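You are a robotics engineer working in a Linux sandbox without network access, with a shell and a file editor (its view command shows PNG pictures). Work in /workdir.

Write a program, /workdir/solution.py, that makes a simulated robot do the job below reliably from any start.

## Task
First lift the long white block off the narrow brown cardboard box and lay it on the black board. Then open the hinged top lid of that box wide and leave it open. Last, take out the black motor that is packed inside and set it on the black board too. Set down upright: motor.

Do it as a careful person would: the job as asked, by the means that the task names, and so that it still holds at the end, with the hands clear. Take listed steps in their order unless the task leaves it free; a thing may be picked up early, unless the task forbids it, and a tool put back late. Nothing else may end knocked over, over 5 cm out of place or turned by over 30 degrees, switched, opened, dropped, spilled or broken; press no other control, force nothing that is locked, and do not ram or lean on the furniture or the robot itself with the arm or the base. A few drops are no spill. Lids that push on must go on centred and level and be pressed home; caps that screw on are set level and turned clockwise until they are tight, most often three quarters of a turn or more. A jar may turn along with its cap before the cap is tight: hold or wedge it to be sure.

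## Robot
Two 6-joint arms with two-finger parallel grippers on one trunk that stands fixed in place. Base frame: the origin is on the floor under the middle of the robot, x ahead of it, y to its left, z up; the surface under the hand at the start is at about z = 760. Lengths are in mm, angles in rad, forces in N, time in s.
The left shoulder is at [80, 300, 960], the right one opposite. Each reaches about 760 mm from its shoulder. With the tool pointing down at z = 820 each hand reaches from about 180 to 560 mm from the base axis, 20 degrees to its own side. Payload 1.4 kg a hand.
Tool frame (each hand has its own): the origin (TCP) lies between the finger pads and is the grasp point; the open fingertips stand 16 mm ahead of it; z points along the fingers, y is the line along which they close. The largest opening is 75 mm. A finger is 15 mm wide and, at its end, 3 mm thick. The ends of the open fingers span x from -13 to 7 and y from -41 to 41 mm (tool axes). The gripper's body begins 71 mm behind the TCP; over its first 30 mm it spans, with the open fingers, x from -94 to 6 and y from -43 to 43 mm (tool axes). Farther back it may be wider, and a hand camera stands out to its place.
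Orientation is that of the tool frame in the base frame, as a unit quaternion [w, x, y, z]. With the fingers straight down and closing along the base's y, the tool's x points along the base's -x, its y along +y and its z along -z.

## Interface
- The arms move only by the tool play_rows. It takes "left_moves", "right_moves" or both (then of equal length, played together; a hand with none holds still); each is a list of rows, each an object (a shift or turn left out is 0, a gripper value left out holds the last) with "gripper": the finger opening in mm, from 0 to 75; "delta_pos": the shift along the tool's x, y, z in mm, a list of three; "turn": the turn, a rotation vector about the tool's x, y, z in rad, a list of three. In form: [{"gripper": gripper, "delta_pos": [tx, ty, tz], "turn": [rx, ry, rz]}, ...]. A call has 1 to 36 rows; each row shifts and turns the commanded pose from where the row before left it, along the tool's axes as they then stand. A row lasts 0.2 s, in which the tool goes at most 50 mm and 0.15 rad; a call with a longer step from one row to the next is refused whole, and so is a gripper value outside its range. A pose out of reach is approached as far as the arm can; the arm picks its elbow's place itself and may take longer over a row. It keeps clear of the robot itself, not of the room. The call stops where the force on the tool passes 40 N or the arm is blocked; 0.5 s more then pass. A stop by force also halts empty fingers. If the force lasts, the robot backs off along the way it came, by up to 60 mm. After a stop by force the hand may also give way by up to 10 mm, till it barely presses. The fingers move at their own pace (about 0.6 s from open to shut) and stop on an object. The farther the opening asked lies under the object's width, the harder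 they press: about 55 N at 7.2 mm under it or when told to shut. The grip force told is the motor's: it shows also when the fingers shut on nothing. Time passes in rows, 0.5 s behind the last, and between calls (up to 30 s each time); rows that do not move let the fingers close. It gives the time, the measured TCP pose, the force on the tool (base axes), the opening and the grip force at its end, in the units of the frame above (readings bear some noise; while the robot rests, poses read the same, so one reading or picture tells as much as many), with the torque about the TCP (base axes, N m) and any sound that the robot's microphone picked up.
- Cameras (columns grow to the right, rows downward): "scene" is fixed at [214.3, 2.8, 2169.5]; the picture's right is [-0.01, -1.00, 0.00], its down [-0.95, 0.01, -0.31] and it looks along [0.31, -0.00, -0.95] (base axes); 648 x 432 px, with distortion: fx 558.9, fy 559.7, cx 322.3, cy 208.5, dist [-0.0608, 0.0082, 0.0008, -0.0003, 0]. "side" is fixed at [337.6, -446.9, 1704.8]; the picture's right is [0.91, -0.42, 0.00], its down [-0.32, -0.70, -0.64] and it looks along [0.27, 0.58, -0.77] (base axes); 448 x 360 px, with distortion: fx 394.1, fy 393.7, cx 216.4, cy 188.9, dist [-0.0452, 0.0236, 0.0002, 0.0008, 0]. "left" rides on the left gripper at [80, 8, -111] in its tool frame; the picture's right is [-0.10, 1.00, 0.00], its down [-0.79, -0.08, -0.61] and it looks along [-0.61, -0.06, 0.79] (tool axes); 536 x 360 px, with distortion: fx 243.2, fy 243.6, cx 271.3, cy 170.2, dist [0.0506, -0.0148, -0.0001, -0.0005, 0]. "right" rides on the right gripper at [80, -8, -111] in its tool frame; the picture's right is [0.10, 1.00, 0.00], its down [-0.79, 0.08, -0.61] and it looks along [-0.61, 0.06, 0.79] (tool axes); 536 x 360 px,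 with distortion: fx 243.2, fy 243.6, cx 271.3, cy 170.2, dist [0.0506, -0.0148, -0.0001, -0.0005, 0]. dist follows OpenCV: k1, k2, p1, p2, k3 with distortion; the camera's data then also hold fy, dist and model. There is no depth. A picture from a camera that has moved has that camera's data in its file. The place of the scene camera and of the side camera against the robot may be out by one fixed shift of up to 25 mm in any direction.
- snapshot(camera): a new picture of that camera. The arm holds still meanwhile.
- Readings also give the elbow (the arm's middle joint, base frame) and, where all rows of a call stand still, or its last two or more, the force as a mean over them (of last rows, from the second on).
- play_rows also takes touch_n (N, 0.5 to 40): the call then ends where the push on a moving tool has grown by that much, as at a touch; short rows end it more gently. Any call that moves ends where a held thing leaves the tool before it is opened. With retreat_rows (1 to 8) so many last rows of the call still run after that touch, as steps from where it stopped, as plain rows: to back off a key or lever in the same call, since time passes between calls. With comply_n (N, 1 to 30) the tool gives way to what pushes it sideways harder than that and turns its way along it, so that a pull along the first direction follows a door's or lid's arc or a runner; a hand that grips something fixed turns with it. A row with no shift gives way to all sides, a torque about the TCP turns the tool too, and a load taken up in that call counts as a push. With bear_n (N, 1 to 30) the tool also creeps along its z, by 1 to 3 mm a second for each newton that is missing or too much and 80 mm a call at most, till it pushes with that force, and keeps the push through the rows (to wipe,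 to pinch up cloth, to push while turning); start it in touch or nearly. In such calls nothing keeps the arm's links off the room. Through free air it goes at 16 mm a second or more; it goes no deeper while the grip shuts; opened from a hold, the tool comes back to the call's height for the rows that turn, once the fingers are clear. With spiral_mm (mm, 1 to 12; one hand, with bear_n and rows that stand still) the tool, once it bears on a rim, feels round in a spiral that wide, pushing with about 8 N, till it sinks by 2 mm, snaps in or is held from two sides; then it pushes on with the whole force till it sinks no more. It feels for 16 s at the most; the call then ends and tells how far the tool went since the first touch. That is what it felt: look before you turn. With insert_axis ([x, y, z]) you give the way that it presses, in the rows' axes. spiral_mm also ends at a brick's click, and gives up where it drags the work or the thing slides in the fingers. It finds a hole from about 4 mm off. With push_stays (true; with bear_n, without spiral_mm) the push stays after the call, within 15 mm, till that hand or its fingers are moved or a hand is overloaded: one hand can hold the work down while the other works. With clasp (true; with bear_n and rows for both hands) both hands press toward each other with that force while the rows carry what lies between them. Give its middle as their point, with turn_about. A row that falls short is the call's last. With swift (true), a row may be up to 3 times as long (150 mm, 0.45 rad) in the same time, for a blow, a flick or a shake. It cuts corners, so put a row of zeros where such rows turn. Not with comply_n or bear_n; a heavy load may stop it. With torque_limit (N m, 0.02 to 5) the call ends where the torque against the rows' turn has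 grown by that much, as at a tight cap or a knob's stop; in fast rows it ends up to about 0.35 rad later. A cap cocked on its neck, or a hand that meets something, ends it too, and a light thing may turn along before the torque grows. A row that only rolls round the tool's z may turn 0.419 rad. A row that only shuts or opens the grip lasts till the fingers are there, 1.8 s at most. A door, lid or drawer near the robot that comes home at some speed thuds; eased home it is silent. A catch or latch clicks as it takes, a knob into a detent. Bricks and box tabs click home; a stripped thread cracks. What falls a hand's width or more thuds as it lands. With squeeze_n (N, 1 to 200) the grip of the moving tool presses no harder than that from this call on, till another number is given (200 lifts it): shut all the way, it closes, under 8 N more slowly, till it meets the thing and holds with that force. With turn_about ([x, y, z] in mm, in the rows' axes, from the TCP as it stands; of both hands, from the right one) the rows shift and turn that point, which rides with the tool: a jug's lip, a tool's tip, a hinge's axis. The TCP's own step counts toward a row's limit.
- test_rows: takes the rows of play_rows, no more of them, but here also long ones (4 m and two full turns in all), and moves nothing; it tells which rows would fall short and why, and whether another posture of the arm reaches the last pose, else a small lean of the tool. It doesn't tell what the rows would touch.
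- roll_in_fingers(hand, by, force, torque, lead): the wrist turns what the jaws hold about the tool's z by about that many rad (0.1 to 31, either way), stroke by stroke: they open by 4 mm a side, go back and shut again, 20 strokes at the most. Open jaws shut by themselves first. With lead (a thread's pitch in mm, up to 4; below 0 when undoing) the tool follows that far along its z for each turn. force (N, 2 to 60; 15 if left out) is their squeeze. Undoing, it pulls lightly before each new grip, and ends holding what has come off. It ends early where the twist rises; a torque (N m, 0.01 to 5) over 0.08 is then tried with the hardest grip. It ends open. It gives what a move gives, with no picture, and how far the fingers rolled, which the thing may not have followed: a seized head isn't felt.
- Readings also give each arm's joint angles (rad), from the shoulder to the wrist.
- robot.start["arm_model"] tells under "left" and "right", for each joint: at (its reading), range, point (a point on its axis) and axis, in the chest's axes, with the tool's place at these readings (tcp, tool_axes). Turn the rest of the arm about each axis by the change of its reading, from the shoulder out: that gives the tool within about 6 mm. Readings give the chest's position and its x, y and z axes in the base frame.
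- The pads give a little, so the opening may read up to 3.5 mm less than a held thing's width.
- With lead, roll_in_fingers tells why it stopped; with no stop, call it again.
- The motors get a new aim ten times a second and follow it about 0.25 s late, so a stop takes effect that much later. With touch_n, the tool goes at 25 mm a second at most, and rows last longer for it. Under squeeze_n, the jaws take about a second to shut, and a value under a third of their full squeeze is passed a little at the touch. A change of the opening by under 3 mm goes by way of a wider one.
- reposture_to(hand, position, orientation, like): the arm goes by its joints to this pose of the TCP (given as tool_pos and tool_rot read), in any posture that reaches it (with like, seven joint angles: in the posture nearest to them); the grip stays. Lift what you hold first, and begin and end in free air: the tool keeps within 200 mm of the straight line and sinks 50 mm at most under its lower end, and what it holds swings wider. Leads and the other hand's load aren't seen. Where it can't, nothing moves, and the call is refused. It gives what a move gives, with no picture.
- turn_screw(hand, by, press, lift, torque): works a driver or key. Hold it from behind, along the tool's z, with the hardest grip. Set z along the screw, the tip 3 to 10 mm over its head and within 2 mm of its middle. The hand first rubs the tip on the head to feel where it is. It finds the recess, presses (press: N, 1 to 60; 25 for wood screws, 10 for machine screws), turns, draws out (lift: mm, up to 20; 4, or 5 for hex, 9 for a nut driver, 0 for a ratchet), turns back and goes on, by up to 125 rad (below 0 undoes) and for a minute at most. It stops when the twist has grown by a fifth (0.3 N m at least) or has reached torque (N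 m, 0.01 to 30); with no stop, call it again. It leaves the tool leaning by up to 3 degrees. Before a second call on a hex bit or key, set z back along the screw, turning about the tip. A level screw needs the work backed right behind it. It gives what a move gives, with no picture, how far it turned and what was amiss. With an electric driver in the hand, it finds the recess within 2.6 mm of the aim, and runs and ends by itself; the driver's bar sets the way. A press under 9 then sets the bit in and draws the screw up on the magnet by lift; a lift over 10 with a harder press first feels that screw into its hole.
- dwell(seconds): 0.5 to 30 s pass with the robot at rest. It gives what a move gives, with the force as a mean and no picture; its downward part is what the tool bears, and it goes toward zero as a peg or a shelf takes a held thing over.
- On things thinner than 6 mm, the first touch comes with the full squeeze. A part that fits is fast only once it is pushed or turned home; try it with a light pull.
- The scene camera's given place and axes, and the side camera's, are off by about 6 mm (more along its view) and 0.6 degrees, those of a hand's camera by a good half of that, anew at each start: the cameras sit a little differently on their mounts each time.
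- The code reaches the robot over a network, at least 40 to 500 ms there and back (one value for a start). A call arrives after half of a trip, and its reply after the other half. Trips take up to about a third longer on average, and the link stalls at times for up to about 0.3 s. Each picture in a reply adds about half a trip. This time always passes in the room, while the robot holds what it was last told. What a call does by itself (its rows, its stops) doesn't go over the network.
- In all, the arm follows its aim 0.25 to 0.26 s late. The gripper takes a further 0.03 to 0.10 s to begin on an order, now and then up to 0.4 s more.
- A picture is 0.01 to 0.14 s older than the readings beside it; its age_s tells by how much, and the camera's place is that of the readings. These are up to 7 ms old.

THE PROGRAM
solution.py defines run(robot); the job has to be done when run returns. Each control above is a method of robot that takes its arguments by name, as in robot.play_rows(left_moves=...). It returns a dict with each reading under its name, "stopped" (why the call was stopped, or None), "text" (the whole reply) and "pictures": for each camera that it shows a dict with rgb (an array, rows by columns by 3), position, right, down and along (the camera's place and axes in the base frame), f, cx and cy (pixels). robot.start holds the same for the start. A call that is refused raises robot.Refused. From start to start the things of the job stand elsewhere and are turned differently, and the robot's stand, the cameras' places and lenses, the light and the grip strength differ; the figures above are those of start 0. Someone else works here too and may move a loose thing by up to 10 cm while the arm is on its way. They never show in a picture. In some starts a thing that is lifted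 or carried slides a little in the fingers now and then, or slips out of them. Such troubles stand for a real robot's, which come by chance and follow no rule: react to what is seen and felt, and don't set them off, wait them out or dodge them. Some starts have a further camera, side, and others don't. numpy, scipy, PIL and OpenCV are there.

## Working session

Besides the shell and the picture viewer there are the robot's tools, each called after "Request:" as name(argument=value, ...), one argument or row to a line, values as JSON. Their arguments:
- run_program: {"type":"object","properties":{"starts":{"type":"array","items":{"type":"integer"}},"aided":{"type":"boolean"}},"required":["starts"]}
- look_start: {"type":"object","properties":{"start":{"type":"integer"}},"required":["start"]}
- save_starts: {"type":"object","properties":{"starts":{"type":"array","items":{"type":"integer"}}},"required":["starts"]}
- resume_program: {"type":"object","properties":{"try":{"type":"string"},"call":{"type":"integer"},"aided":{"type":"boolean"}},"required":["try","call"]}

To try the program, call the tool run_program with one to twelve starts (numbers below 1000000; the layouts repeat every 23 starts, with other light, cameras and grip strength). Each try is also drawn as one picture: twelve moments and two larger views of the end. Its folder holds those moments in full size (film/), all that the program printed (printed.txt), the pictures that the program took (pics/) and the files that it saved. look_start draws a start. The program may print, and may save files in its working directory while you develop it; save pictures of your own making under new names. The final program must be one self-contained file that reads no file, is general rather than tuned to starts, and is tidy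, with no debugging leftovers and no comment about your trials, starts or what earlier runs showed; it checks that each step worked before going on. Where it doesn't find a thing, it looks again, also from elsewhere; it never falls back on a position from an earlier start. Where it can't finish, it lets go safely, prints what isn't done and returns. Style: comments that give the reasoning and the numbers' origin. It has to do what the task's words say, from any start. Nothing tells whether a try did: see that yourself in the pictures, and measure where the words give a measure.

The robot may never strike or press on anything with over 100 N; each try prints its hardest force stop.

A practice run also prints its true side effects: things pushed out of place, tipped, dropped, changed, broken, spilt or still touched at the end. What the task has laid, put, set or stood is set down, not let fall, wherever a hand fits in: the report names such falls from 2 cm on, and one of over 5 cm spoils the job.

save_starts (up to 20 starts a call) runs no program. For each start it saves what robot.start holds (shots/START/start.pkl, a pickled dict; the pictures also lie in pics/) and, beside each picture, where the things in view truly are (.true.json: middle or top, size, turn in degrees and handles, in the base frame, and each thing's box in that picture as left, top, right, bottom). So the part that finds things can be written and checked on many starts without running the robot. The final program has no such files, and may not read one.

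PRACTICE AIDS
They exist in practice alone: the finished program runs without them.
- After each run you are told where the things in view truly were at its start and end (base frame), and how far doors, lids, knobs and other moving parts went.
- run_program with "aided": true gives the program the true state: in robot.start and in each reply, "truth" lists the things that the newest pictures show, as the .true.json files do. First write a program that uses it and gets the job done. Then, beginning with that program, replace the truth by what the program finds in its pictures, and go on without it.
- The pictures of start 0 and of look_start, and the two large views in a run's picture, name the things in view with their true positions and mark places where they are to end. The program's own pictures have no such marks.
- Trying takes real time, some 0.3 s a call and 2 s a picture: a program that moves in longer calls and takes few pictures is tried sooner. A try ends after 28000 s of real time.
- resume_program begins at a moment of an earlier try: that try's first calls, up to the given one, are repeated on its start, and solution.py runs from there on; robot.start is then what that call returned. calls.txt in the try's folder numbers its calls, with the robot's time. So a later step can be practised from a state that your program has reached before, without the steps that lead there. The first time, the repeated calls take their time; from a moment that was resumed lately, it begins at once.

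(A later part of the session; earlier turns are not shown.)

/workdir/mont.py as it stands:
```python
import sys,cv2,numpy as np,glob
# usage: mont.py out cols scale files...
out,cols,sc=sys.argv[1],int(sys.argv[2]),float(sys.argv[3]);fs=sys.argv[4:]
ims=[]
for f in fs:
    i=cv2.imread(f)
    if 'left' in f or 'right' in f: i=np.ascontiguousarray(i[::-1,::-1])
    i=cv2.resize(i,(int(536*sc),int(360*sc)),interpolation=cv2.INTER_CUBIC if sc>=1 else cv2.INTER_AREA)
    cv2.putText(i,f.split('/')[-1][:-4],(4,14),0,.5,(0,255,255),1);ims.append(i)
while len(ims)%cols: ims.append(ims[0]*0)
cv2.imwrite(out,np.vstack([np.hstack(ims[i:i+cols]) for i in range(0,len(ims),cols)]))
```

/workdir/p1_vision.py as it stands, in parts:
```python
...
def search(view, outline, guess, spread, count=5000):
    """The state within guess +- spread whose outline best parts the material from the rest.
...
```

View /workdir/runs/019_start42/film.png

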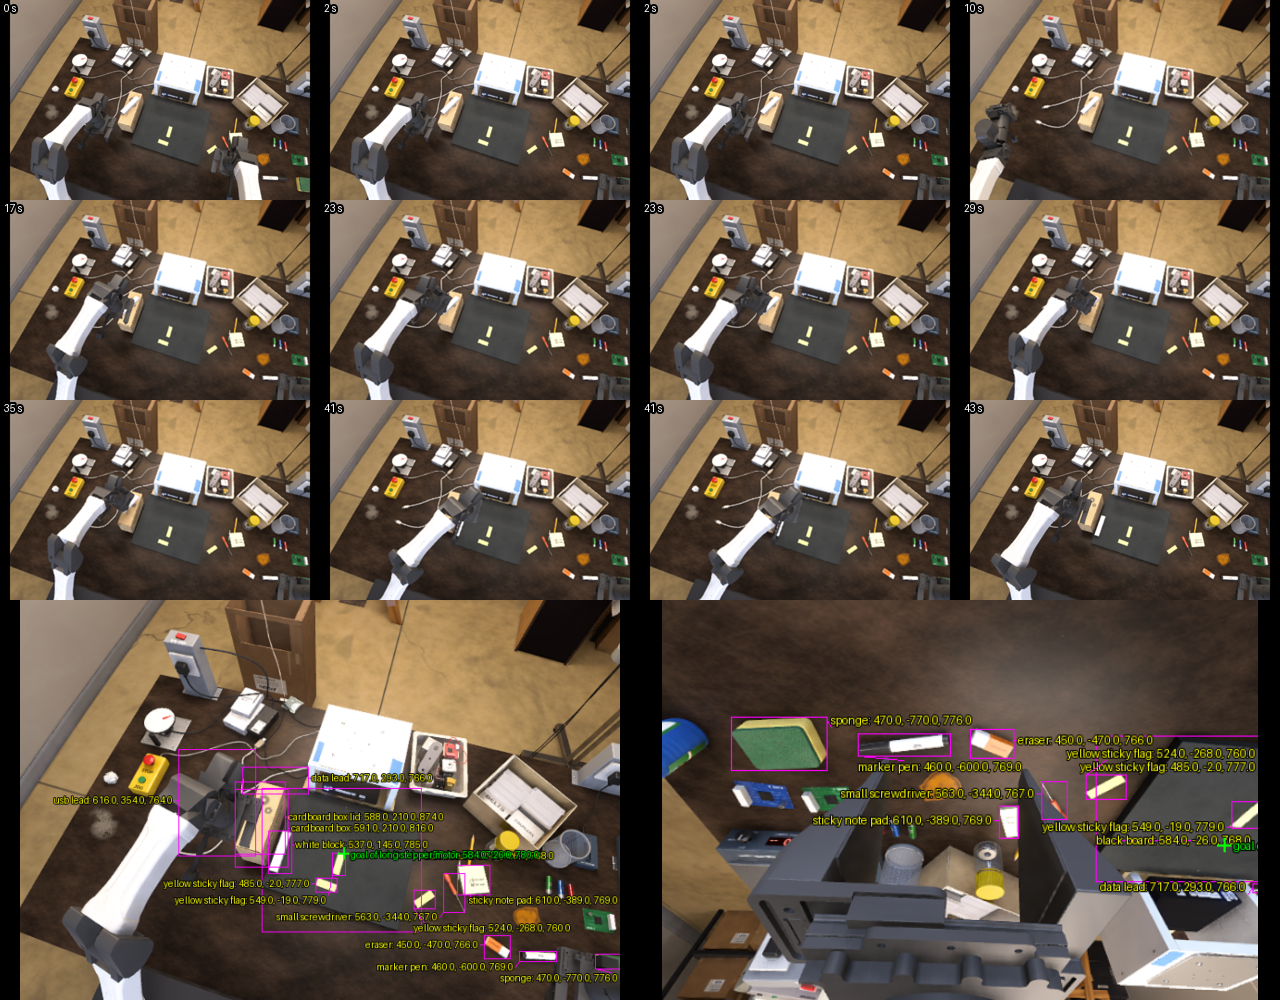

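```bash
cd /workdir && sed -n 222,242p runs/019_start43/log.txt | cut -c1-260; echo; sed -n 180,200p runs/019_start50/log.txt | cut -c1-260; echo; grep -A4 "^> put block" runs/019_start4[1346]/log.txt | cut -c1-200; cat runs/019_start43/calls.txt | tail -8
```

```text
   t142 mv 1 tip [584.6 160.8 816.5] aim [584.6 160.5 818.4] lean 23 bend 46 F [-1  0  2] op 13.8  
  view 35 block [473,-131,785] top 793 | board [547,-113] 179 | lid 147.4 | motor [581,163,796] 89 0 | box [576,163,816] 89 0
     fit ['OPEN_BOX']  [575.9 159.9 764.1   0.1] [-0.  -0.3] 0.90 20
     fit ['MOTOR_TOP']  [580.8 160.2 766.4  90.3] [ 0. -0.] 0.97 33
   t144 grip 1 tip [584.9 160.3 816. ] aim None lean 23 bend 46 F [ 3 -1  2] op 4.0  
< pick [580.8 160.2 766.4 -89.7]
> put motor
> choose_spot motor
< choose_spot [459.8 -36.  782.7 -90. ]
   t147 mv 12 tip [542.2 166.4 919.8] aim [548.5 160.8 952.2] lean 18 bend 36 F [ 3  0 -4] op 4.0  
   t148 mv 3 tip [545.2 161.1 953.7] aim [548.5 160.8 952.2] lean 22 bend 34 F [ 5 -1 -3] op 4.0  
   t152 mv 12 tip [427.9 -36.  959.9] aim [425.7 -35.2 952.2] lean 25 bend 32 F [ 2 -1 -2] op 4.4  
  view 36 block [473,-131,785] top 793 | board [547,-113] 179 | lid 147.5 | motor [428,-28,930] 84 2 | box [576,163,816] 89 0
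     fit ['BOARD_TOP']  [ 542.9 -120.7  766.4    0.2] [-1.   0.3] 1.00 38
   t154 mv 6 tip [473.5 -41.9 885.5] aim [463.5 -35.4 862.9] lean 26 bend 38 F [1 0 0] op 0.0 stopped in row 6 (left hand): the held thing left the tool; the commanded pose is now the measured one 
< put None
   t155 grip 1 tip [473.3 -42.2 885.3] aim None lean 26 bend 38 F [ 1 -2  1] op 30.0  
   t157 mv 5 tip [449.8 -40.4 933.6] aim [449.3 -42.2 945.3] lean 25 bend 32 F [-1  1 -2] op 30.0  
> find motor
   t159 mv 6 tip [ 460.   157.5 1002.8] aim [460.9 159.7 999.1] lean 17 bend 44 F [-7  3 -5] op 74.9  
  view 37 block [473,-131,785] top 793 | board [547,-113] 179 | lid 147.5 | motor [458,-18,810] 83 0 | box [576,163,816] 89 0

   t116 mv 1 tip [593.4 212.7 821.9] aim [593.4 212.5 822.5] lean 22 bend 52 F [-1  0  0] op 13.4  
   t116 mv 1 tip [593.3 212.9 819.1] aim [593.4 212.7 820.7] lean 23 bend 52 F [ 2 -1  2] op 13.9  
   t117 mv 1 tip [593.1 212.7 818.8] aim [593.3 212.9 821.1] lean 23 bend 52 F [-9  2  1] op 13.9  
  view 26 block [526,-31,785] top 793 | board [503,-85] -17 | lid 149.8 | motor [588,213,796] 90 0 | box [584,212,816] 90 0
     fit ['OPEN_BOX']  [584.6 212.3 767.3  -1. ] [ 0. -0.] 0.90 19
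     fit ['MOTOR_TOP']  [589.4 212.9 769.3  89. ] [ 0.  -0.1] 0.97 33
   t118 grip 1 tip [593.5 212.8 819.2] aim None lean 23 bend 52 F [2 1 2] op 4.0  
< pick [589.4 212.9 769.3 -91. ]
> put motor
> choose_spot motor
< choose_spot [414.4  14.8 785.5 -90.6]
   t122 mv 12 tip [569.5 215.3 922.1] aim [569.1 212.7 954.8] lean 21 bend 40 F [2 0 1] op 0.3 stopped in row 12 (left hand): the held thing left the tool; the commanded pose is now the measured one 
< put None
   t123 grip 1 tip [569.5 215.1 922. ] aim None lean 21 bend 40 F [3 0 1] op 29.9  
   t124 mv 5 tip [546.9 217.1 970. ] aim [545.5 215.1 982. ] lean 19 bend 34 F [-4  0 -4] op 29.9  
> find motor
   t126 mv 3 tip [ 469.4  213.2 1007.7] aim [ 469.6  214.4 1002.3] lean 17 bend 51 F [ 9 -1  4] op 74.8  
  view 27 block [526,-31,785] top 793 | board [503,-85] -17 | lid 149.9 | motor [566,218,796] 89 0 | box [584,212,816] 90 0
     fit ['OPEN_BOX']  [582.9 209.7 768.6  -1.1] [-0.2 -0.1] 0.80 82
     fit ['MOTOR_TOP'] W [564.1 216.7 771.3  88.1] [0. 0.] 1.00 40
< find [564.1 216.7 771.3  88.1]

runs/019_start41/log.txt:> put block
runs/019_start41/log.txt-> choose_spot block
runs/019_start41/log.txt-< choose_spot [ 426.5 -139.9  780.5    1.7]
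runs/019_start41/log.txt-   t38 mv 2 tip [538.1 225.  895.5] aim [541.6 224.9 906.9] lean 27 bend 70 F [-2  0 -1] op 22.7  
runs/019_start41/log.txt-   t39 mv 1 tip [539.8 225.2 902.4] aim [541.6 224.9 906.9] lean 27 bend 69 F [ 3 -1 -1] op 22.7  
--
runs/019_start43/log.txt:> put block
runs/019_start43/log.txt-> choose_spot block
runs/019_start43/log.txt-< choose_spot [ 466.3 -134.6  781.6  -39.2]
runs/019_start43/log.txt-   t42 mv 2 tip [583.7 155.3 906.2] aim [584.2 154.9 907.4] lean 28 bend 43 F [-3  1 -3] op 21.4  
runs/019_start43/log.txt-   t46 mv 16 tip [ 441.2 -116.6  918.3] aim [ 437.4 -116.4  907.4] lean 29 bend 32 F [-7  9 -3] op 21.4  
--
runs/019_start44/log.txt:> put block
runs/019_start44/log.txt-> choose_spot block
runs/019_start44/log.txt-< choose_spot [543.6 -16.  779.1   1.1]
runs/019_start44/log.txt-   t34 mv 2 tip [586.6 160.3 902.9] aim [587.9 160.9 903.6] lean 28 bend 40 F [-13   4  -4] op 20.6  
runs/019_start44/log.txt-   t37 mv 10 tip [508.9 -10.3 906.2] aim [507.1 -13.3 903.6] lean 28 bend 32 F [-8  7 -2] op 20.6  
--
runs/019_start46/log.txt:> put block
runs/019_start46/log.txt-> choose_spot block
runs/019_start46/log.txt-< choose_spot [ 448.9 -142.2  778.1   -0.1]
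runs/019_start46/log.txt-   t37 mv 2 tip [570.1 169.6 900.7] aim [571.4 169.4 905.9] lean 28 bend 52 F [-6  1 -2] op 21.1  
runs/019_start46/log.txt-   t42 mv 19 tip [ 379.3 -138.4  910.9] aim [ 378.3 -139.1  905.9] lean 28 bend 30 F [-6 10 -3] op 21.1  
129 148.4 s play_rows
130 151.7 s play_rows
131 151.9 s snapshot
132 154.3 s play_rows
133 155.4 s play_rows
134 157.1 s play_rows
135 159.0 s play_rows
136 159.2 s snapshot
```

```bash
cd /workdir && sed -n 1,75p runs/019_start45/log.txt | cut -c1-150
```

```text
> survey
     fit ['SHUT_BOX'] W [585.6 164.  760.    0.1] [0. 0.] 0.93 108
     fit ['BOARD_TOP'] W [501.4 -77.9 760.   -1.4] [0. 0.] 0.99 88
> calibrate
   t6 mv 3 tip [389.3 300.2 928.2] aim [391.4 299.6 933. ] lean 1 bend 68 F [ 4  0 -1] op 75.0  
   t10 mv 15 tip [ 433.5  515.4 1088.5] aim [ 432.4  514.9 1079.1] lean 89 bend 124 F [-2 -2  1] op 0.1  
   t11 grip 1 tip [ 433.4  515.5 1088.4] aim None lean 89 bend 124 F [ 1 -1  2] op 0.1  
   t13 grip 1 tip [ 433.5  514.9 1087.6] aim None lean 89 bend 125 F [0 0 3] op 75.0  
     fit ['FINGERS'] W [-2.6  1.8 -1.4  0. ] [0.3 0.1] 1.00 58
< calibrate None
> align_with_box
   t17 mv 13 tip [471.7 167.  995.5] aim [470.6 163.8 995. ] lean 16 bend 37 F [-10   4  -6] op 75.0  
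  view 3 block [622,146,883] top 891 | board [507,-84] -1 | lid -0 | box [591,160,816] 90 0
     fit ['SHUT_BOX'] W [591.2 154.9 760.8  -1.7] [ 0.  -0.4] 0.96 108
< align_with_box True
< survey None
> transfer block
> find block
   t22 mv 1 tip [475.4 157.3 995.5] aim [476.5 158.4 995.8] lean 16 bend 33 F [-8  4 -5] op 75.0  
  view 4 block [622,146,883] top 891 | board [507,-84] -1 | lid -0 | box [591,160,816] 90 0
     fit ['SHUT_BOX']  [591.1 158.1 761.6   0.1] [ 0. -0.] 0.96 108
     fit ['BLOCK_SIDES'] W [620.1 144.7 876.6 -18.5] [-0.1 -0.2] 1.00 43
< find [620.1 144.7 876.6 -18.5]
> pick block
   t25 mv 4 tip [565.  156.8 939.9] aim [568.  162.1 935.6] lean 28 bend 40 F [ 8 -2  3] op 50.0  
  view 5 block [622,146,883] top 891 | board [507,-84] -1 | lid -0 | box [591,160,816] 90 0
     fit ['SHUT_BOX']  [593.5 163.7 760.6   0.3] [-3.4 -1.3] 0.87 53
     fit ['BLOCK_SIDES']  [624.6 148.6 875.8 -18.8] [ 0.1 -0. ] 0.98 43
   t28 mv 5 tip [599.4 158.5 895.4] aim [600.9 156.7 899.8] lean 27 bend 36 F [ 0 -1  1] op 50.0  
  view 6 block [622,146,883] top 891 | board [507,-84] -1 | lid -0 | box [591,160,816] 90 0
     fit ['SHUT_BOX']  [596.9 164.3 756.    0.7] [-4.7 -0.2] 0.84 51
     fit ['BLOCK_SIDES']  [629.5 147.8 871.2 -18.1] [0.1 0.1] 0.58 43
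< pick None
   t29 grip 1 tip [599.6 160.3 895.3] aim None lean 26 bend 36 F [-6  0  0] op 50.0  
   t31 mv 5 tip [578.7 161.3 942.2] aim [575.6 160.3 955.3] lean 25 bend 32 F [8 0 1] op 50.0  
> find block
   t33 mv 4 tip [482.3 161.1 995.6] aim [482. 163. 991.] lean 17 bend 48 F [ 0  1 -1] op 74.9  
  view 7 block [622,146,883] top 891 | board [507,-84] -1 | lid -0 | box [591,160,816] 90 0
     fit ['SHUT_BOX']  [590.9 159.9 760.   -1.4] [5.2 3.2] 0.95 88
     fit ['BLOCK_SIDES'] W [620.5 145.  875.  -20.2] [-0.1 -0. ] 1.00 43
< find [620.5 145.  875.  -20.2]
> pick block
   t36 mv 4 tip [563.4 163.8 941.2] aim [568.8 163.9 934. ] lean 28 bend 43 F [-11   2  -4] op 49.9  
  view 8 block [622,146,883] top 891 | board [507,-84] -1 | lid -0 | box [591,160,816] 90 0
     fit ['SHUT_BOX']  [595.7 169.3 756.1  -0.6] [-4.4 -1. ] 0.80 54
     fit ['BLOCK_SIDES']  [626.6 152.9 871.2 -19.8] [ 0.1 -0. ] 0.77 43
   t39 mv 6 tip [602.9 163.  895. ] aim [603.1 161.3 895.2] lean 28 bend 38 F [-10   1  -1] op 49.9  
  view 9 block [622,146,883] top 891 | board [507,-84] -1 | lid -0 | box [591,160,816] 90 0
     fit ['SHUT_BOX']  [602.6 167.5 751.3  -0.4] [-6.1 -0.6] 0.84 51
     fit ['BLOCK_SIDES']  [633.1 148.5 866.4 -18.9] [0.  0.1] 0.49 43
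< pick None
   t40 grip 1 tip [602.8 164.9 895.1] aim None lean 26 bend 38 F [-7  0 -1] op 49.9  
   t42 mv 5 tip [581.6 167.1 942. ] aim [578.8 164.9 955.1] lean 25 bend 35 F [ 4 -1 -1] op 49.9  
> find block
   t44 mv 4 tip [490.6 167.6 992.2] aim [487.6 168.2 986.3] lean 17 bend 53 F [ 2 -1  0] op 75.1  
  view 10 block [622,146,883] top 891 | board [507,-84] -1 | lid -0 | box [591,160,816] 90 0
     fit ['SHUT_BOX']  [589.8 172.9 757.7  -3.1] [3.  3.9] 0.73 81
   t45 mv 2 tip [471.7 178.3 999.6] aim [474.9 179.1 992.7] lean 17 bend 49 F [-2  0 -1] op 75.1  
  view 11 block [622,146,883] top 891 | board [507,-84] -1 | lid -0 | box [591,160,816] 90 0
     fit ['SHUT_BOX']  [589.5 154.7 759.9  -3.6] [7.  0.8] 0.92 98
   t47 mv 2 tip [ 429.2  205.  1014.5] aim [ 427.4  205.  1019.9] lean 15 bend 54 F [ 8 -1  4] op 75.1  
  view 12 block [622,146,883] top 891 | board [507,-84] -1 | lid -0 | box [591,160,816] 90 0
     fit ['SHUT_BOX']  [589.  156.4 760.4  -4.7] [-1.6  1.2] 0.88 108
   t49 mv 2 tip [ 419.3  131.2 1024.1] aim [ 421.3  130.1 1020.4] lean 16 bend 45 F [-7  4 -6] op 75.1  
  view 13 block [622,146,883] top 891 | board [507,-84] -1 | lid -0 | box [591,160,816] 90 0
     fit ['SHUT_BOX']  [592.5 150.8 762.1  -3.3] [ 2.2 -0.1] 0.96 105
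   t50 mv 2 tip [475.5 154.9 998.2] aim [477.7 157.3 997.1] lean 16 bend 32 F [ 6 -2  4] op 75.1  
  view 14 block [622,146,883] top 891 | board [507,-84] -1 | lid -0 | box [591,160,816] 90 0
     fit ['SHUT_BOX']  [591.2 152.2 762.5  -3.3] [ 0.1 -0.2] 0.96 108
     fit ['BLOCK_SIDES'] W [619.2 137.  877.6 -22. ] [-0.1 -0.2] 1.00 43
< find [619.2 137.  877.6 -22. ]
> pick block
   t53 mv 4 tip [566.8 159.2 939. ] aim [568.2 157.6 936.6] lean 28 bend 39 F [-6  2 -1] op 50.0  
  view 15 block [622,146,883] top 891 | board [507,-84] -1 | lid -0 | box [591,160,816] 90 0
     fit ['SHUT_BOX']  [594.2 164.2 758.5  -3.1] [-3.2 -1. ] 0.83 54
```

```bash
cd /workdir && python3 mont.py v/a.png 2 1.3 runs/019_start45/ov00[4568]_left.jpg
```

```text
(no output)
```

View /workdir/v/a.png

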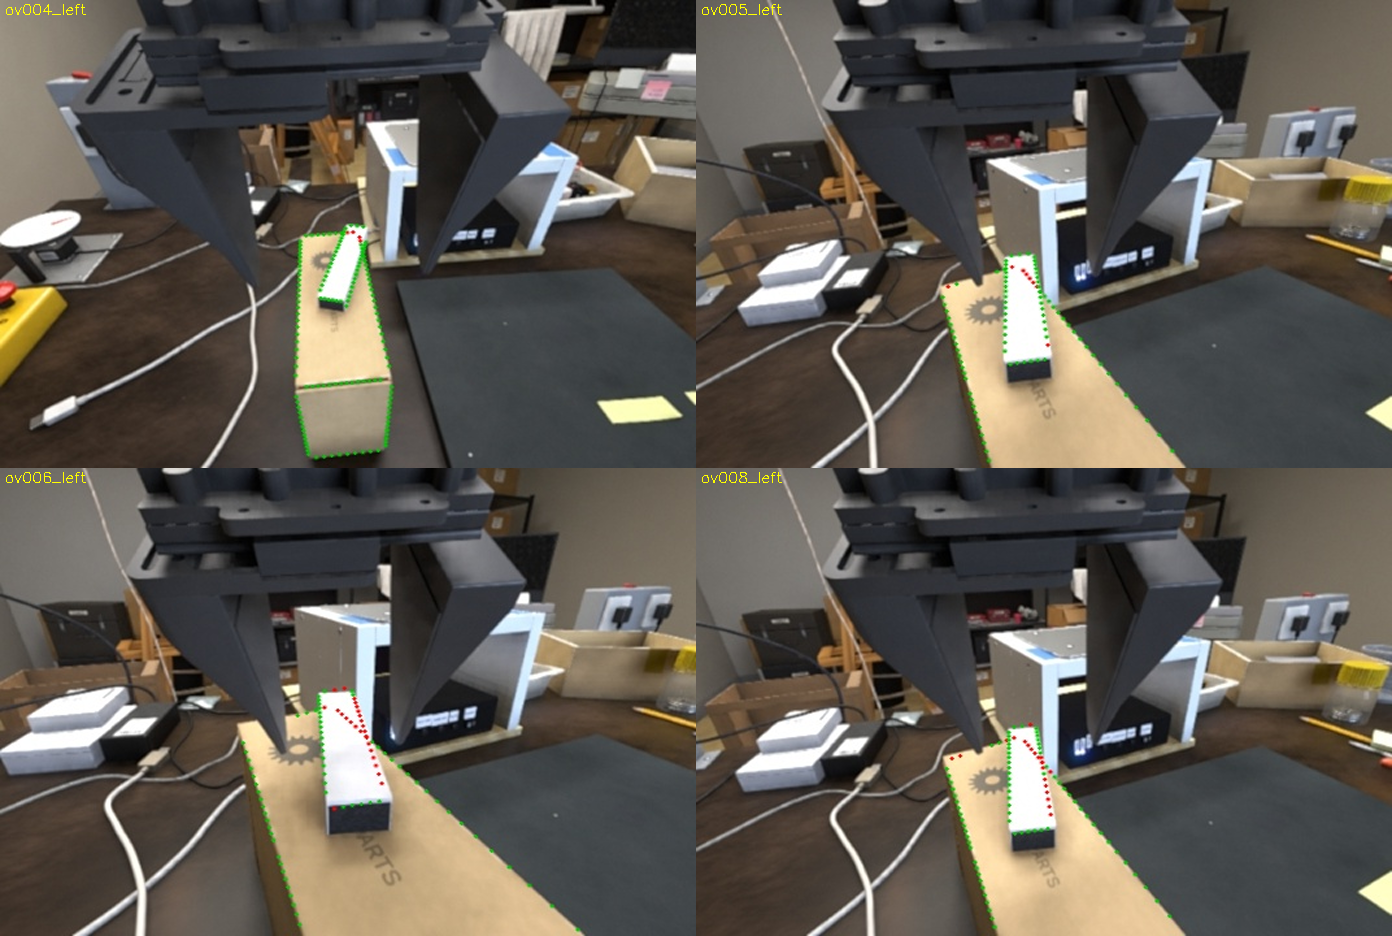

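```bash
cd /workdir && f(){ awk '/^> raise_lid/{c++} c==1' $1 | awk '/^< lid_angle/{exit} 1' | sed -E 's/block .* \| lid/lid/; s/aim None//' | cut -c1-140; }; f runs/019_start43/log.txt; echo; f runs/019_start41/log.txt | tail -22; echo; awk '/^> push_lid/{c++} c==1' runs/019_start49/log.txt | awk '/^< lid_angle/{exit} 1' | sed -E 's/block .* \| lid/lid/; s/aim None//' | cut -c1-140; grep -h PINCH runs/018*/log.txt runs/019*/log.txt | tr '\n' ' '
```

```text
> raise_lid 2.5
> pinch_lid 2.5
   t66 mv 4 tip [510.6 153.5 913. ] aim [511.2 157.6 903.9] lean 22 bend 59 F [-5  2  0] op 74.8  
  view 16 lid -0 | box [591,160,816] 90 0
     fit ['SHUT_BOX']  [590.9 159.  763.5   0.9] [ 0.2 -0.2] 0.99 92
   t68 mv 5 tip [509.6 159.3 883.1] aim [511.9 157.8 884. ] lean 22 bend 65 F [0 0 2] op 74.8  
  view 17 lid -0 | box [591,160,816] 90 0
     fit ['SHUT_BOX']  [591.  159.1 763.4   0.8] [-0.1  0. ] 0.98 106
   t69 mv 1 tip [510.6 159.6 880.6] aim [512.1 158.  883.9] lean 22 bend 65 F [ 1 -1  0] op 74.8  
  view 18 lid -0 | box [591,160,816] 90 0
     fit ['SHUT_BOX']  [590.8 158.7 763.8   0.9] [0.  0.1] 0.98 105
   t70 mv 1 tip [513.1 158.7 882.5] aim [511.8 157.5 884.3] lean 22 bend 64 F [ 3 -2  1] op 74.8  
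  view 19 lid -0 | box [591,160,816] 90 0
     fit ['SHUT_BOX']  [590.9 158.6 763.7   0.9] [-0.  -0.2] 0.99 100
   t71 mv 1 tip [513.1 157.6 882.5] aim [512.  157.4 884.2] lean 22 bend 64 F [ 3 -1  1] op 74.8  
  view 20 lid -0 | box [591,160,816] 90 0
     fit ['SHUT_BOX']  [590.9 157.4 763.7   0.7] [-0.1 -0.1] 0.98 100
   t72 mv 1 tip [513.5 157.2 881.4] aim [513.1 157.6 879.5] lean 22 bend 64 F [2 0 1] op 74.8  
   t73 mv 1 tip [512.5 157.  878.7] aim [513.5 157.2 878.4] lean 22 bend 65 F [1 0 2] op 74.8  
   t74 mv 1 tip [511.7 157.9 875.9] aim [512.5 157.  877. ] lean 22 bend 65 F [ 2 -1  0] op 74.8  
   t75 mv 1 tip [511.6 157.5 876. ] aim [511.7 157.9 877.9] lean 22 bend 65 F [1 0 0] op 74.8  
  view 21 lid -0 | box [591,160,816] 90 0
     fit ['SHUT_BOX']  [590.5 156.8 764.5   0.7] [0.1 0.2] 0.97 102
PINCH at [-78.9   1.6  -3.4]
   t77 grip 1 tip [512.4 157.4 874.9]  lean 22 bend 66 F [ 3 -1  1] op 70.5  
< pinch_lid True
   t79 mv 6 tip [511.3 157.6 906.7] aim [515.4 155.9 915.3] lean 21 bend 58 F [-1  1 -5] op 70.9  
  view 22 lid 0.2 | box [578,161,834] 90 11
> gape
< gape 0
   t81 mv 6 tip [506.8 156.8 879.6] aim [511.6 155.8 878.5] lean 20 bend 64 F [2 0 0] op 70.8  
   t82 grip 1 tip [514.3 154.3 881.9]  lean 22 bend 64 F [ 8 -3  1] op 75.3  
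   t83 mv 4 tip [474.3 152.9 912.9] aim [469.3 153.7 911.9] lean 23 bend 73 F [ 6 -1  0] op 75.3  
< raise_lid None
> lid_angle
   t84 mv 1 tip [469.4 154.4 927.3] aim [474.3 152.9 933. ] lean 22 bend 70 F [-2  1 -4] op 75.3  
   t85 mv 2 tip [ 473.9  152.7 1010. ] aim [475.6 155.4 999.5] lean 18 bend 36 F [-10   4  -5] op 75.3  
  view 23 lid -0 | box [583,161,816] 90 0
     fit ['OPEN_BOX']  [583.  160.3 768.5   0.4] [-0.2 -0.1] 1.00 70
> gape
< gape 0

   t70 mv 1 tip [510.2 209.1 876.5] aim [511.4 208.7 877.4] lean 22 bend 73 F [1 0 1] op 75.0  
   t71 mv 1 tip [510.2 209.1 876.5] aim [510.2 209.1 878.5] lean 22 bend 73 F [-3  0  0] op 75.0  
  view 15 lid -0 | box [591,210,816] 90 0
     fit ['SHUT_BOX']  [591.  209.2 765.1   1.3] [ 0.1 -0.1] 0.99 103
PINCH at [-80.9   1.7  -3.6]
   t73 grip 1 tip [509.8 207.7 876.3]  lean 22 bend 73 F [-5  1  1] op 70.2  
< pinch_lid True
   t75 mv 6 tip [511.8 208.9 904.1] aim [515.9 207.6 915.9] lean 21 bend 65 F [-6  1 -4] op 70.9  
  view 16 lid 0.1 | box [583,211,831] 90 9
> gape
< gape 0
   t77 mv 6 tip [507.8 209.2 879.2] aim [512.  207.5 879.1] lean 20 bend 71 F [ 7 -2  0] op 70.9  
   t78 grip 1 tip [514.7 208.8 881.3]  lean 22 bend 71 F [2 0 0] op 74.8  
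   t79 mv 4 tip [474.9 209.8 913.9] aim [469.7 207.8 911.3] lean 23 bend 79 F [6 0 0] op 74.8  
< raise_lid None
> lid_angle
   t80 mv 1 tip [470.5 210.6 926.3] aim [474.9 209.8 933. ] lean 22 bend 77 F [ 0  1 -2] op 74.8  
   t81 mv 2 tip [ 476.2  206.  1009.7] aim [ 476.1  206.7 1000.1] lean 18 bend 45 F [-10   2  -5] op 74.8  
  view 17 lid -0 | box [587,212,816] 90 0
     fit ['OPEN_BOX']  [587.2 209.7 766.7   0.8] [-0.2 -0. ] 0.96 78
> gape
< gape 0

> push_lid
   t101 grip 1 tip [462.8 162.6 995. ]  lean 17 bend 33 F [ 3 -1  2] op 0.0  
   t104 mv 11 tip [449.6 158.4 995.9] aim [448.9 162.4 988.8] lean 85 bend 132 F [0 1 2] op 0.0  
   t106 mv 5 tip [463.8 163.2 938.6] aim [468.9 162.6 938.8] lean 85 bend 136 F [-2  1  2] op 0.0  
   t108 mv 5 tip [532.1 163.7 924.8] aim [533.8 163.2 925. ] lean 85 bend 123 F [-7  2  3] op 0.0  
   t109 mv 3 tip [550.1 162.7 950. ] aim [546.9 163.4 953.7] lean 85 bend 118 F [ 3 -2 -4] op 0.0  
   t111 mv 3 tip [576.9 162.8 982.2] aim [576.4 163.7 984.7] lean 85 bend 109 F [-1  0 -3] op 0.0  
   t113 mv 3 tip [ 610.4  164.3 1014.8] aim [ 611.9  164.  1006.2] lean 86 bend 98 F [-6  2  0] op 0.0  
   t114 mv 3 tip [ 652.   164.5 1013.4] aim [ 650.7  164.4 1017.3] lean 85 bend 86 F [-7  1 -1] op 0.0  
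   t116 mv 3 tip [ 688.7  164.7 1019.5] aim [ 689.8  164.8 1017.8] lean 85 bend 75 F [-7  1  0] op 0.0  
   t117 mv 3 tip [ 727.8  165.9 1010.8] aim [ 726.6  165.1 1008.4] lean 81 bend 56 F [-9  2 -1] op 0.0  
   t119 mv 3 tip [753.3 164.2 985.4] aim [754.4 165.4 983.1] lean 77 bend 42 F [-13   4  -2] op 0.0  
   t120 mv 2 tip [768.8 167.  964.8] aim [767.3 165.6 963.6] lean 75 bend 31 F [-7  2  1] op 0.0  
   t122 mv 2 tip [768.  164.6 937. ] aim [767.9 165.6 936.8] lean 72 bend 29 F [-3  0  0] op 0.0  
   t124 mv 6 tip [616.6 164.7 987.7] aim [611.8 164.  997.2] lean 60 bend 67 F [ 5 -2 -1] op 74.3  
< push_lid None
> lid_angle
   t126 mv 7 tip [ 449.9  164.1 1000.3] aim [452.8 162.7 992.2] lean 16 bend 35 F [-3  2 -1] op 74.3  
  view 24 lid 127.4 | motor [604,159,796] 90 0 | box [604,159,816] 90 0
     fit ['OPEN_BOX']  [601.1 163.7 756.4   0.8] [ 0.1 -1.1] 1.00 85
> gape
< gape 28
PINCH at [-77.2   1.5  -3.5] PINCH at [-76.9   1.9  -3.8] PINCH at [-79.6  -0.5  -3.2] PINCH at [-76.4   1.3  -2.9] PINCH at [-78.3  -0.5  -1.7] PINCH at [-81.3   0.1  -2.6] PINCH at [-78.1  -1.2  -1.8] PINCH at [-79.9  -0.4  -2.2] PINCH at [-78.4  -0.5  -2.5] PINCH at [-76.   -0.7  -2.8] PINCH at [-80.9   0.2  -2.6] PINCH at [-79.   -0.7  -3.6] PINCH at [-80.9   1.7  -3.6] PINCH at [-79.6   0.7  -3.3] PINCH at [-78.9   1.6  -3.4] PINCH at [-78.9   0.2  -4.5] PINCH at [-78.4  -1.8  -2. ] PINCH at [-78.9  -0.4  -4. ] PINCH at [-78.7  -0.7  -1.8] PINCH at [-78.2  -0.1  -2.7] PINCH at [-77.8   0.3  -3.2] PINCH at [-79.   -0.3  -2.2] PINCH at [-77.4   0.9  -4.4] PINCH at [-76.7  -2.1  -2.3] 
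```

```bash
cd /workdir && for s in 43 50; do awk '/^> pick motor/{c++} c==1' runs/019_start$s/log.txt | awk '/^< pick/{exit} 1' | grep -v "view\|OPEN_BOX" | sed -E 's/aim None//' | cut -c1-120; done; python3 - <<'E'
import glob,re
for f in sorted(glob.glob('runs/01[789]*/log.txt')):
    t=open(f).read().split('\n')
    for i,l in enumerate(t):
        if l.startswith('> put motor'):
            tip=[float(x) for x in re.search(r'tip \[(.*?)\]',t[i-2])[1].split()];p=[float(x) for x in re.search(r'\[(.*?)\]',t[i-1])[1].split()]
            r=[x for x in t[i:] if x.startswith('< put')][0]
            print(f[5:16],[round(a-b,1) for a,b in zip(tip,p)],'SLIP' if 'None' in r else '',end=' | ')
E
```

```text
> pick motor
   t131 mv 3 tip [546.9 153.4 935.3] aim [548.9 159.4 933. ] lean 22 bend 35 F [-11   4  -3] op 13.8  
   t132 mv 1 tip [548.3 160.5 908.5] aim [548.9 159.4 913.1] lean 21 bend 41 F [-9  3 -2] op 13.8  
     fit ['MOTOR_TOP']  [578.3 161.7 768.7  90.1] [ 0.  -0.1] 1.00 40
   t134 mv 6 tip [578.9 160.4 849.6] aim [578.3 161.7 843.7] lean 22 bend 42 F [-3  2  0] op 13.8  
     fit ['MOTOR_TOP']  [580.1 160.3 767.1  90. ] [-0.  -0.1] 0.95 40
   t136 mv 1 tip [579.  161.6 839.6] aim [580.1 160.3 842.1] lean 22 bend 42 F [-8  2 -1] op 13.8  
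     fit ['MOTOR_TOP']  [580.7 160.8 766.7  90.2] [ 0.  -0.1] 0.97 40
   t137 mv 3 tip [584.3 161.  825.8] aim [580.7 160.8 823.2] lean 23 bend 44 F [0 0 2] op 13.8  
   t138 mv 1 tip [584.7 160.3 824.4] aim [584.3 161.  822.8] lean 23 bend 45 F [1 0 1] op 13.8  
   t139 mv 1 tip [584.1 160.9 820.7] aim [584.7 160.3 821.4] lean 23 bend 45 F [0 0 1] op 13.8  
   t140 mv 1 tip [584.7 160.3 819.8] aim [584.1 160.9 818.2] lean 23 bend 45 F [0 0 1] op 13.8  
   t141 mv 1 tip [584.6 160.2 818.2] aim [584.7 160.3 818. ] lean 23 bend 46 F [0 0 1] op 13.8  
   t142 mv 1 tip [584.6 160.5 816.4] aim [584.6 160.2 817. ] lean 23 bend 46 F [0 0 1] op 13.8  
   t142 mv 1 tip [584.6 160.8 816.5] aim [584.6 160.5 818.4] lean 23 bend 46 F [-1  0  2] op 13.8  
     fit ['MOTOR_TOP']  [580.8 160.2 766.4  90.3] [ 0. -0.] 0.97 33
   t144 grip 1 tip [584.9 160.3 816. ]  lean 23 bend 46 F [ 3 -1  2] op 4.0  
> pick motor
   t108 mv 3 tip [555.1 203.  934.3] aim [557.  210.7 933. ] lean 21 bend 44 F [ 4 -2  2] op 13.4  
   t109 mv 1 tip [560.2 213.4 915.1] aim [557.  210.7 915.8] lean 22 bend 48 F [ 8 -2  3] op 13.4  
     fit ['MOTOR_TOP']  [589.  214.3 771.   88.6] [ 0. -0.] 1.00 40
   t111 mv 7 tip [587.8 214.3 850.9] aim [589.  214.3 846. ] lean 23 bend 51 F [-8  0  2] op 13.4  
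     fit ['MOTOR_TOP']  [588.6 214.  769.9  88.5] [ 0.  -0.1] 0.95 40
   t112 mv 1 tip [587.2 214.1 840.9] aim [588.6 214.  844.9] lean 22 bend 51 F [-9  1 -1] op 13.4  
     fit ['MOTOR_TOP']  [589.  213.4 769.7  88.5] [ 0. -0.] 0.97 40
   t113 mv 2 tip [592.7 213.  831.7] aim [589.  213.4 826.2] lean 23 bend 51 F [-3  0  2] op 13.4  
   t114 mv 1 tip [592.7 212.6 829.1] aim [592.7 213.  828.7] lean 23 bend 52 F [0 0 2] op 13.4  
   t115 mv 1 tip [593.4 212.5 825.5] aim [592.7 212.6 826.1] lean 23 bend 52 F [-1 -1  2] op 13.4  
   t116 mv 1 tip [593.4 212.7 821.9] aim [593.4 212.5 822.5] lean 22 bend 52 F [-1  0  0] op 13.4  
   t116 mv 1 tip [593.3 212.9 819.1] aim [593.4 212.7 820.7] lean 23 bend 52 F [ 2 -1  2] op 13.9  
   t117 mv 1 tip [593.1 212.7 818.8] aim [593.3 212.9 821.1] lean 23 bend 52 F [-9  2  1] op 13.9  
     fit ['MOTOR_TOP']  [589.4 212.9 769.3  89. ] [ 0.  -0.1] 0.97 33
   t118 grip 1 tip [593.5 212.8 819.2]  lean 23 bend 52 F [2 1 2] op 4.0  
018_start10 [0.7, 1.0, 50.0]  | 018_start11 [0.6, 0.3, 47.5]  | 018_start13 [3.1, 0.4, 50.1]  | 018_start14 [1.0, 0.6, 50.3]  | 018_start16 [2.0, 0.4, 49.7]  | 018_start18 [3.5, 0.2, 49.3]  | 018_start2/ [-1.6, 0.9, 50.2]  | 018_start22 [1.5, -0.4, 49.5] SLIP | 018_start4/ [3.0, 0.6, 49.5]  | 018_start6/ [1.3, 0.7, 49.1]  | 018_start8/ [-0.7, 0.5, 49.2]  | 018_start9/ [-0.5, 0.2, 50.9]  | 019_start41 [2.4, 0.8, 49.3]  | 019_start43 [4.1, 0.1, 49.6] SLIP | 019_start44 [1.5, 1.9, 49.7]  | 019_start45 [2.0, 0.1, 49.8]  | 019_start46 [1.7, 0.7, 50.1]  | 019_start47 [1.9, 2.6, 50.7]  | 019_start48 [3.9, 0.1, 51.3]  | 019_start49 [1.7, -0.8, 49.3]  | 019_start50 [4.1, -0.1, 49.9] SLIP | 019_start50 [8.2, -0.8, 50.4]  | 019_start51 [4.0, 0.0, 48.1]  | 
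```

```bash
cd /workdir && python3 mont.py v/a.png 2 1.3 runs/019_start40/ov011_left.jpg runs/019_start42/ov010_left.jpg runs/019_start43/ov036_left.jpg runs/019_start43/ov037_left.jpg
```

```text
(no output)
```

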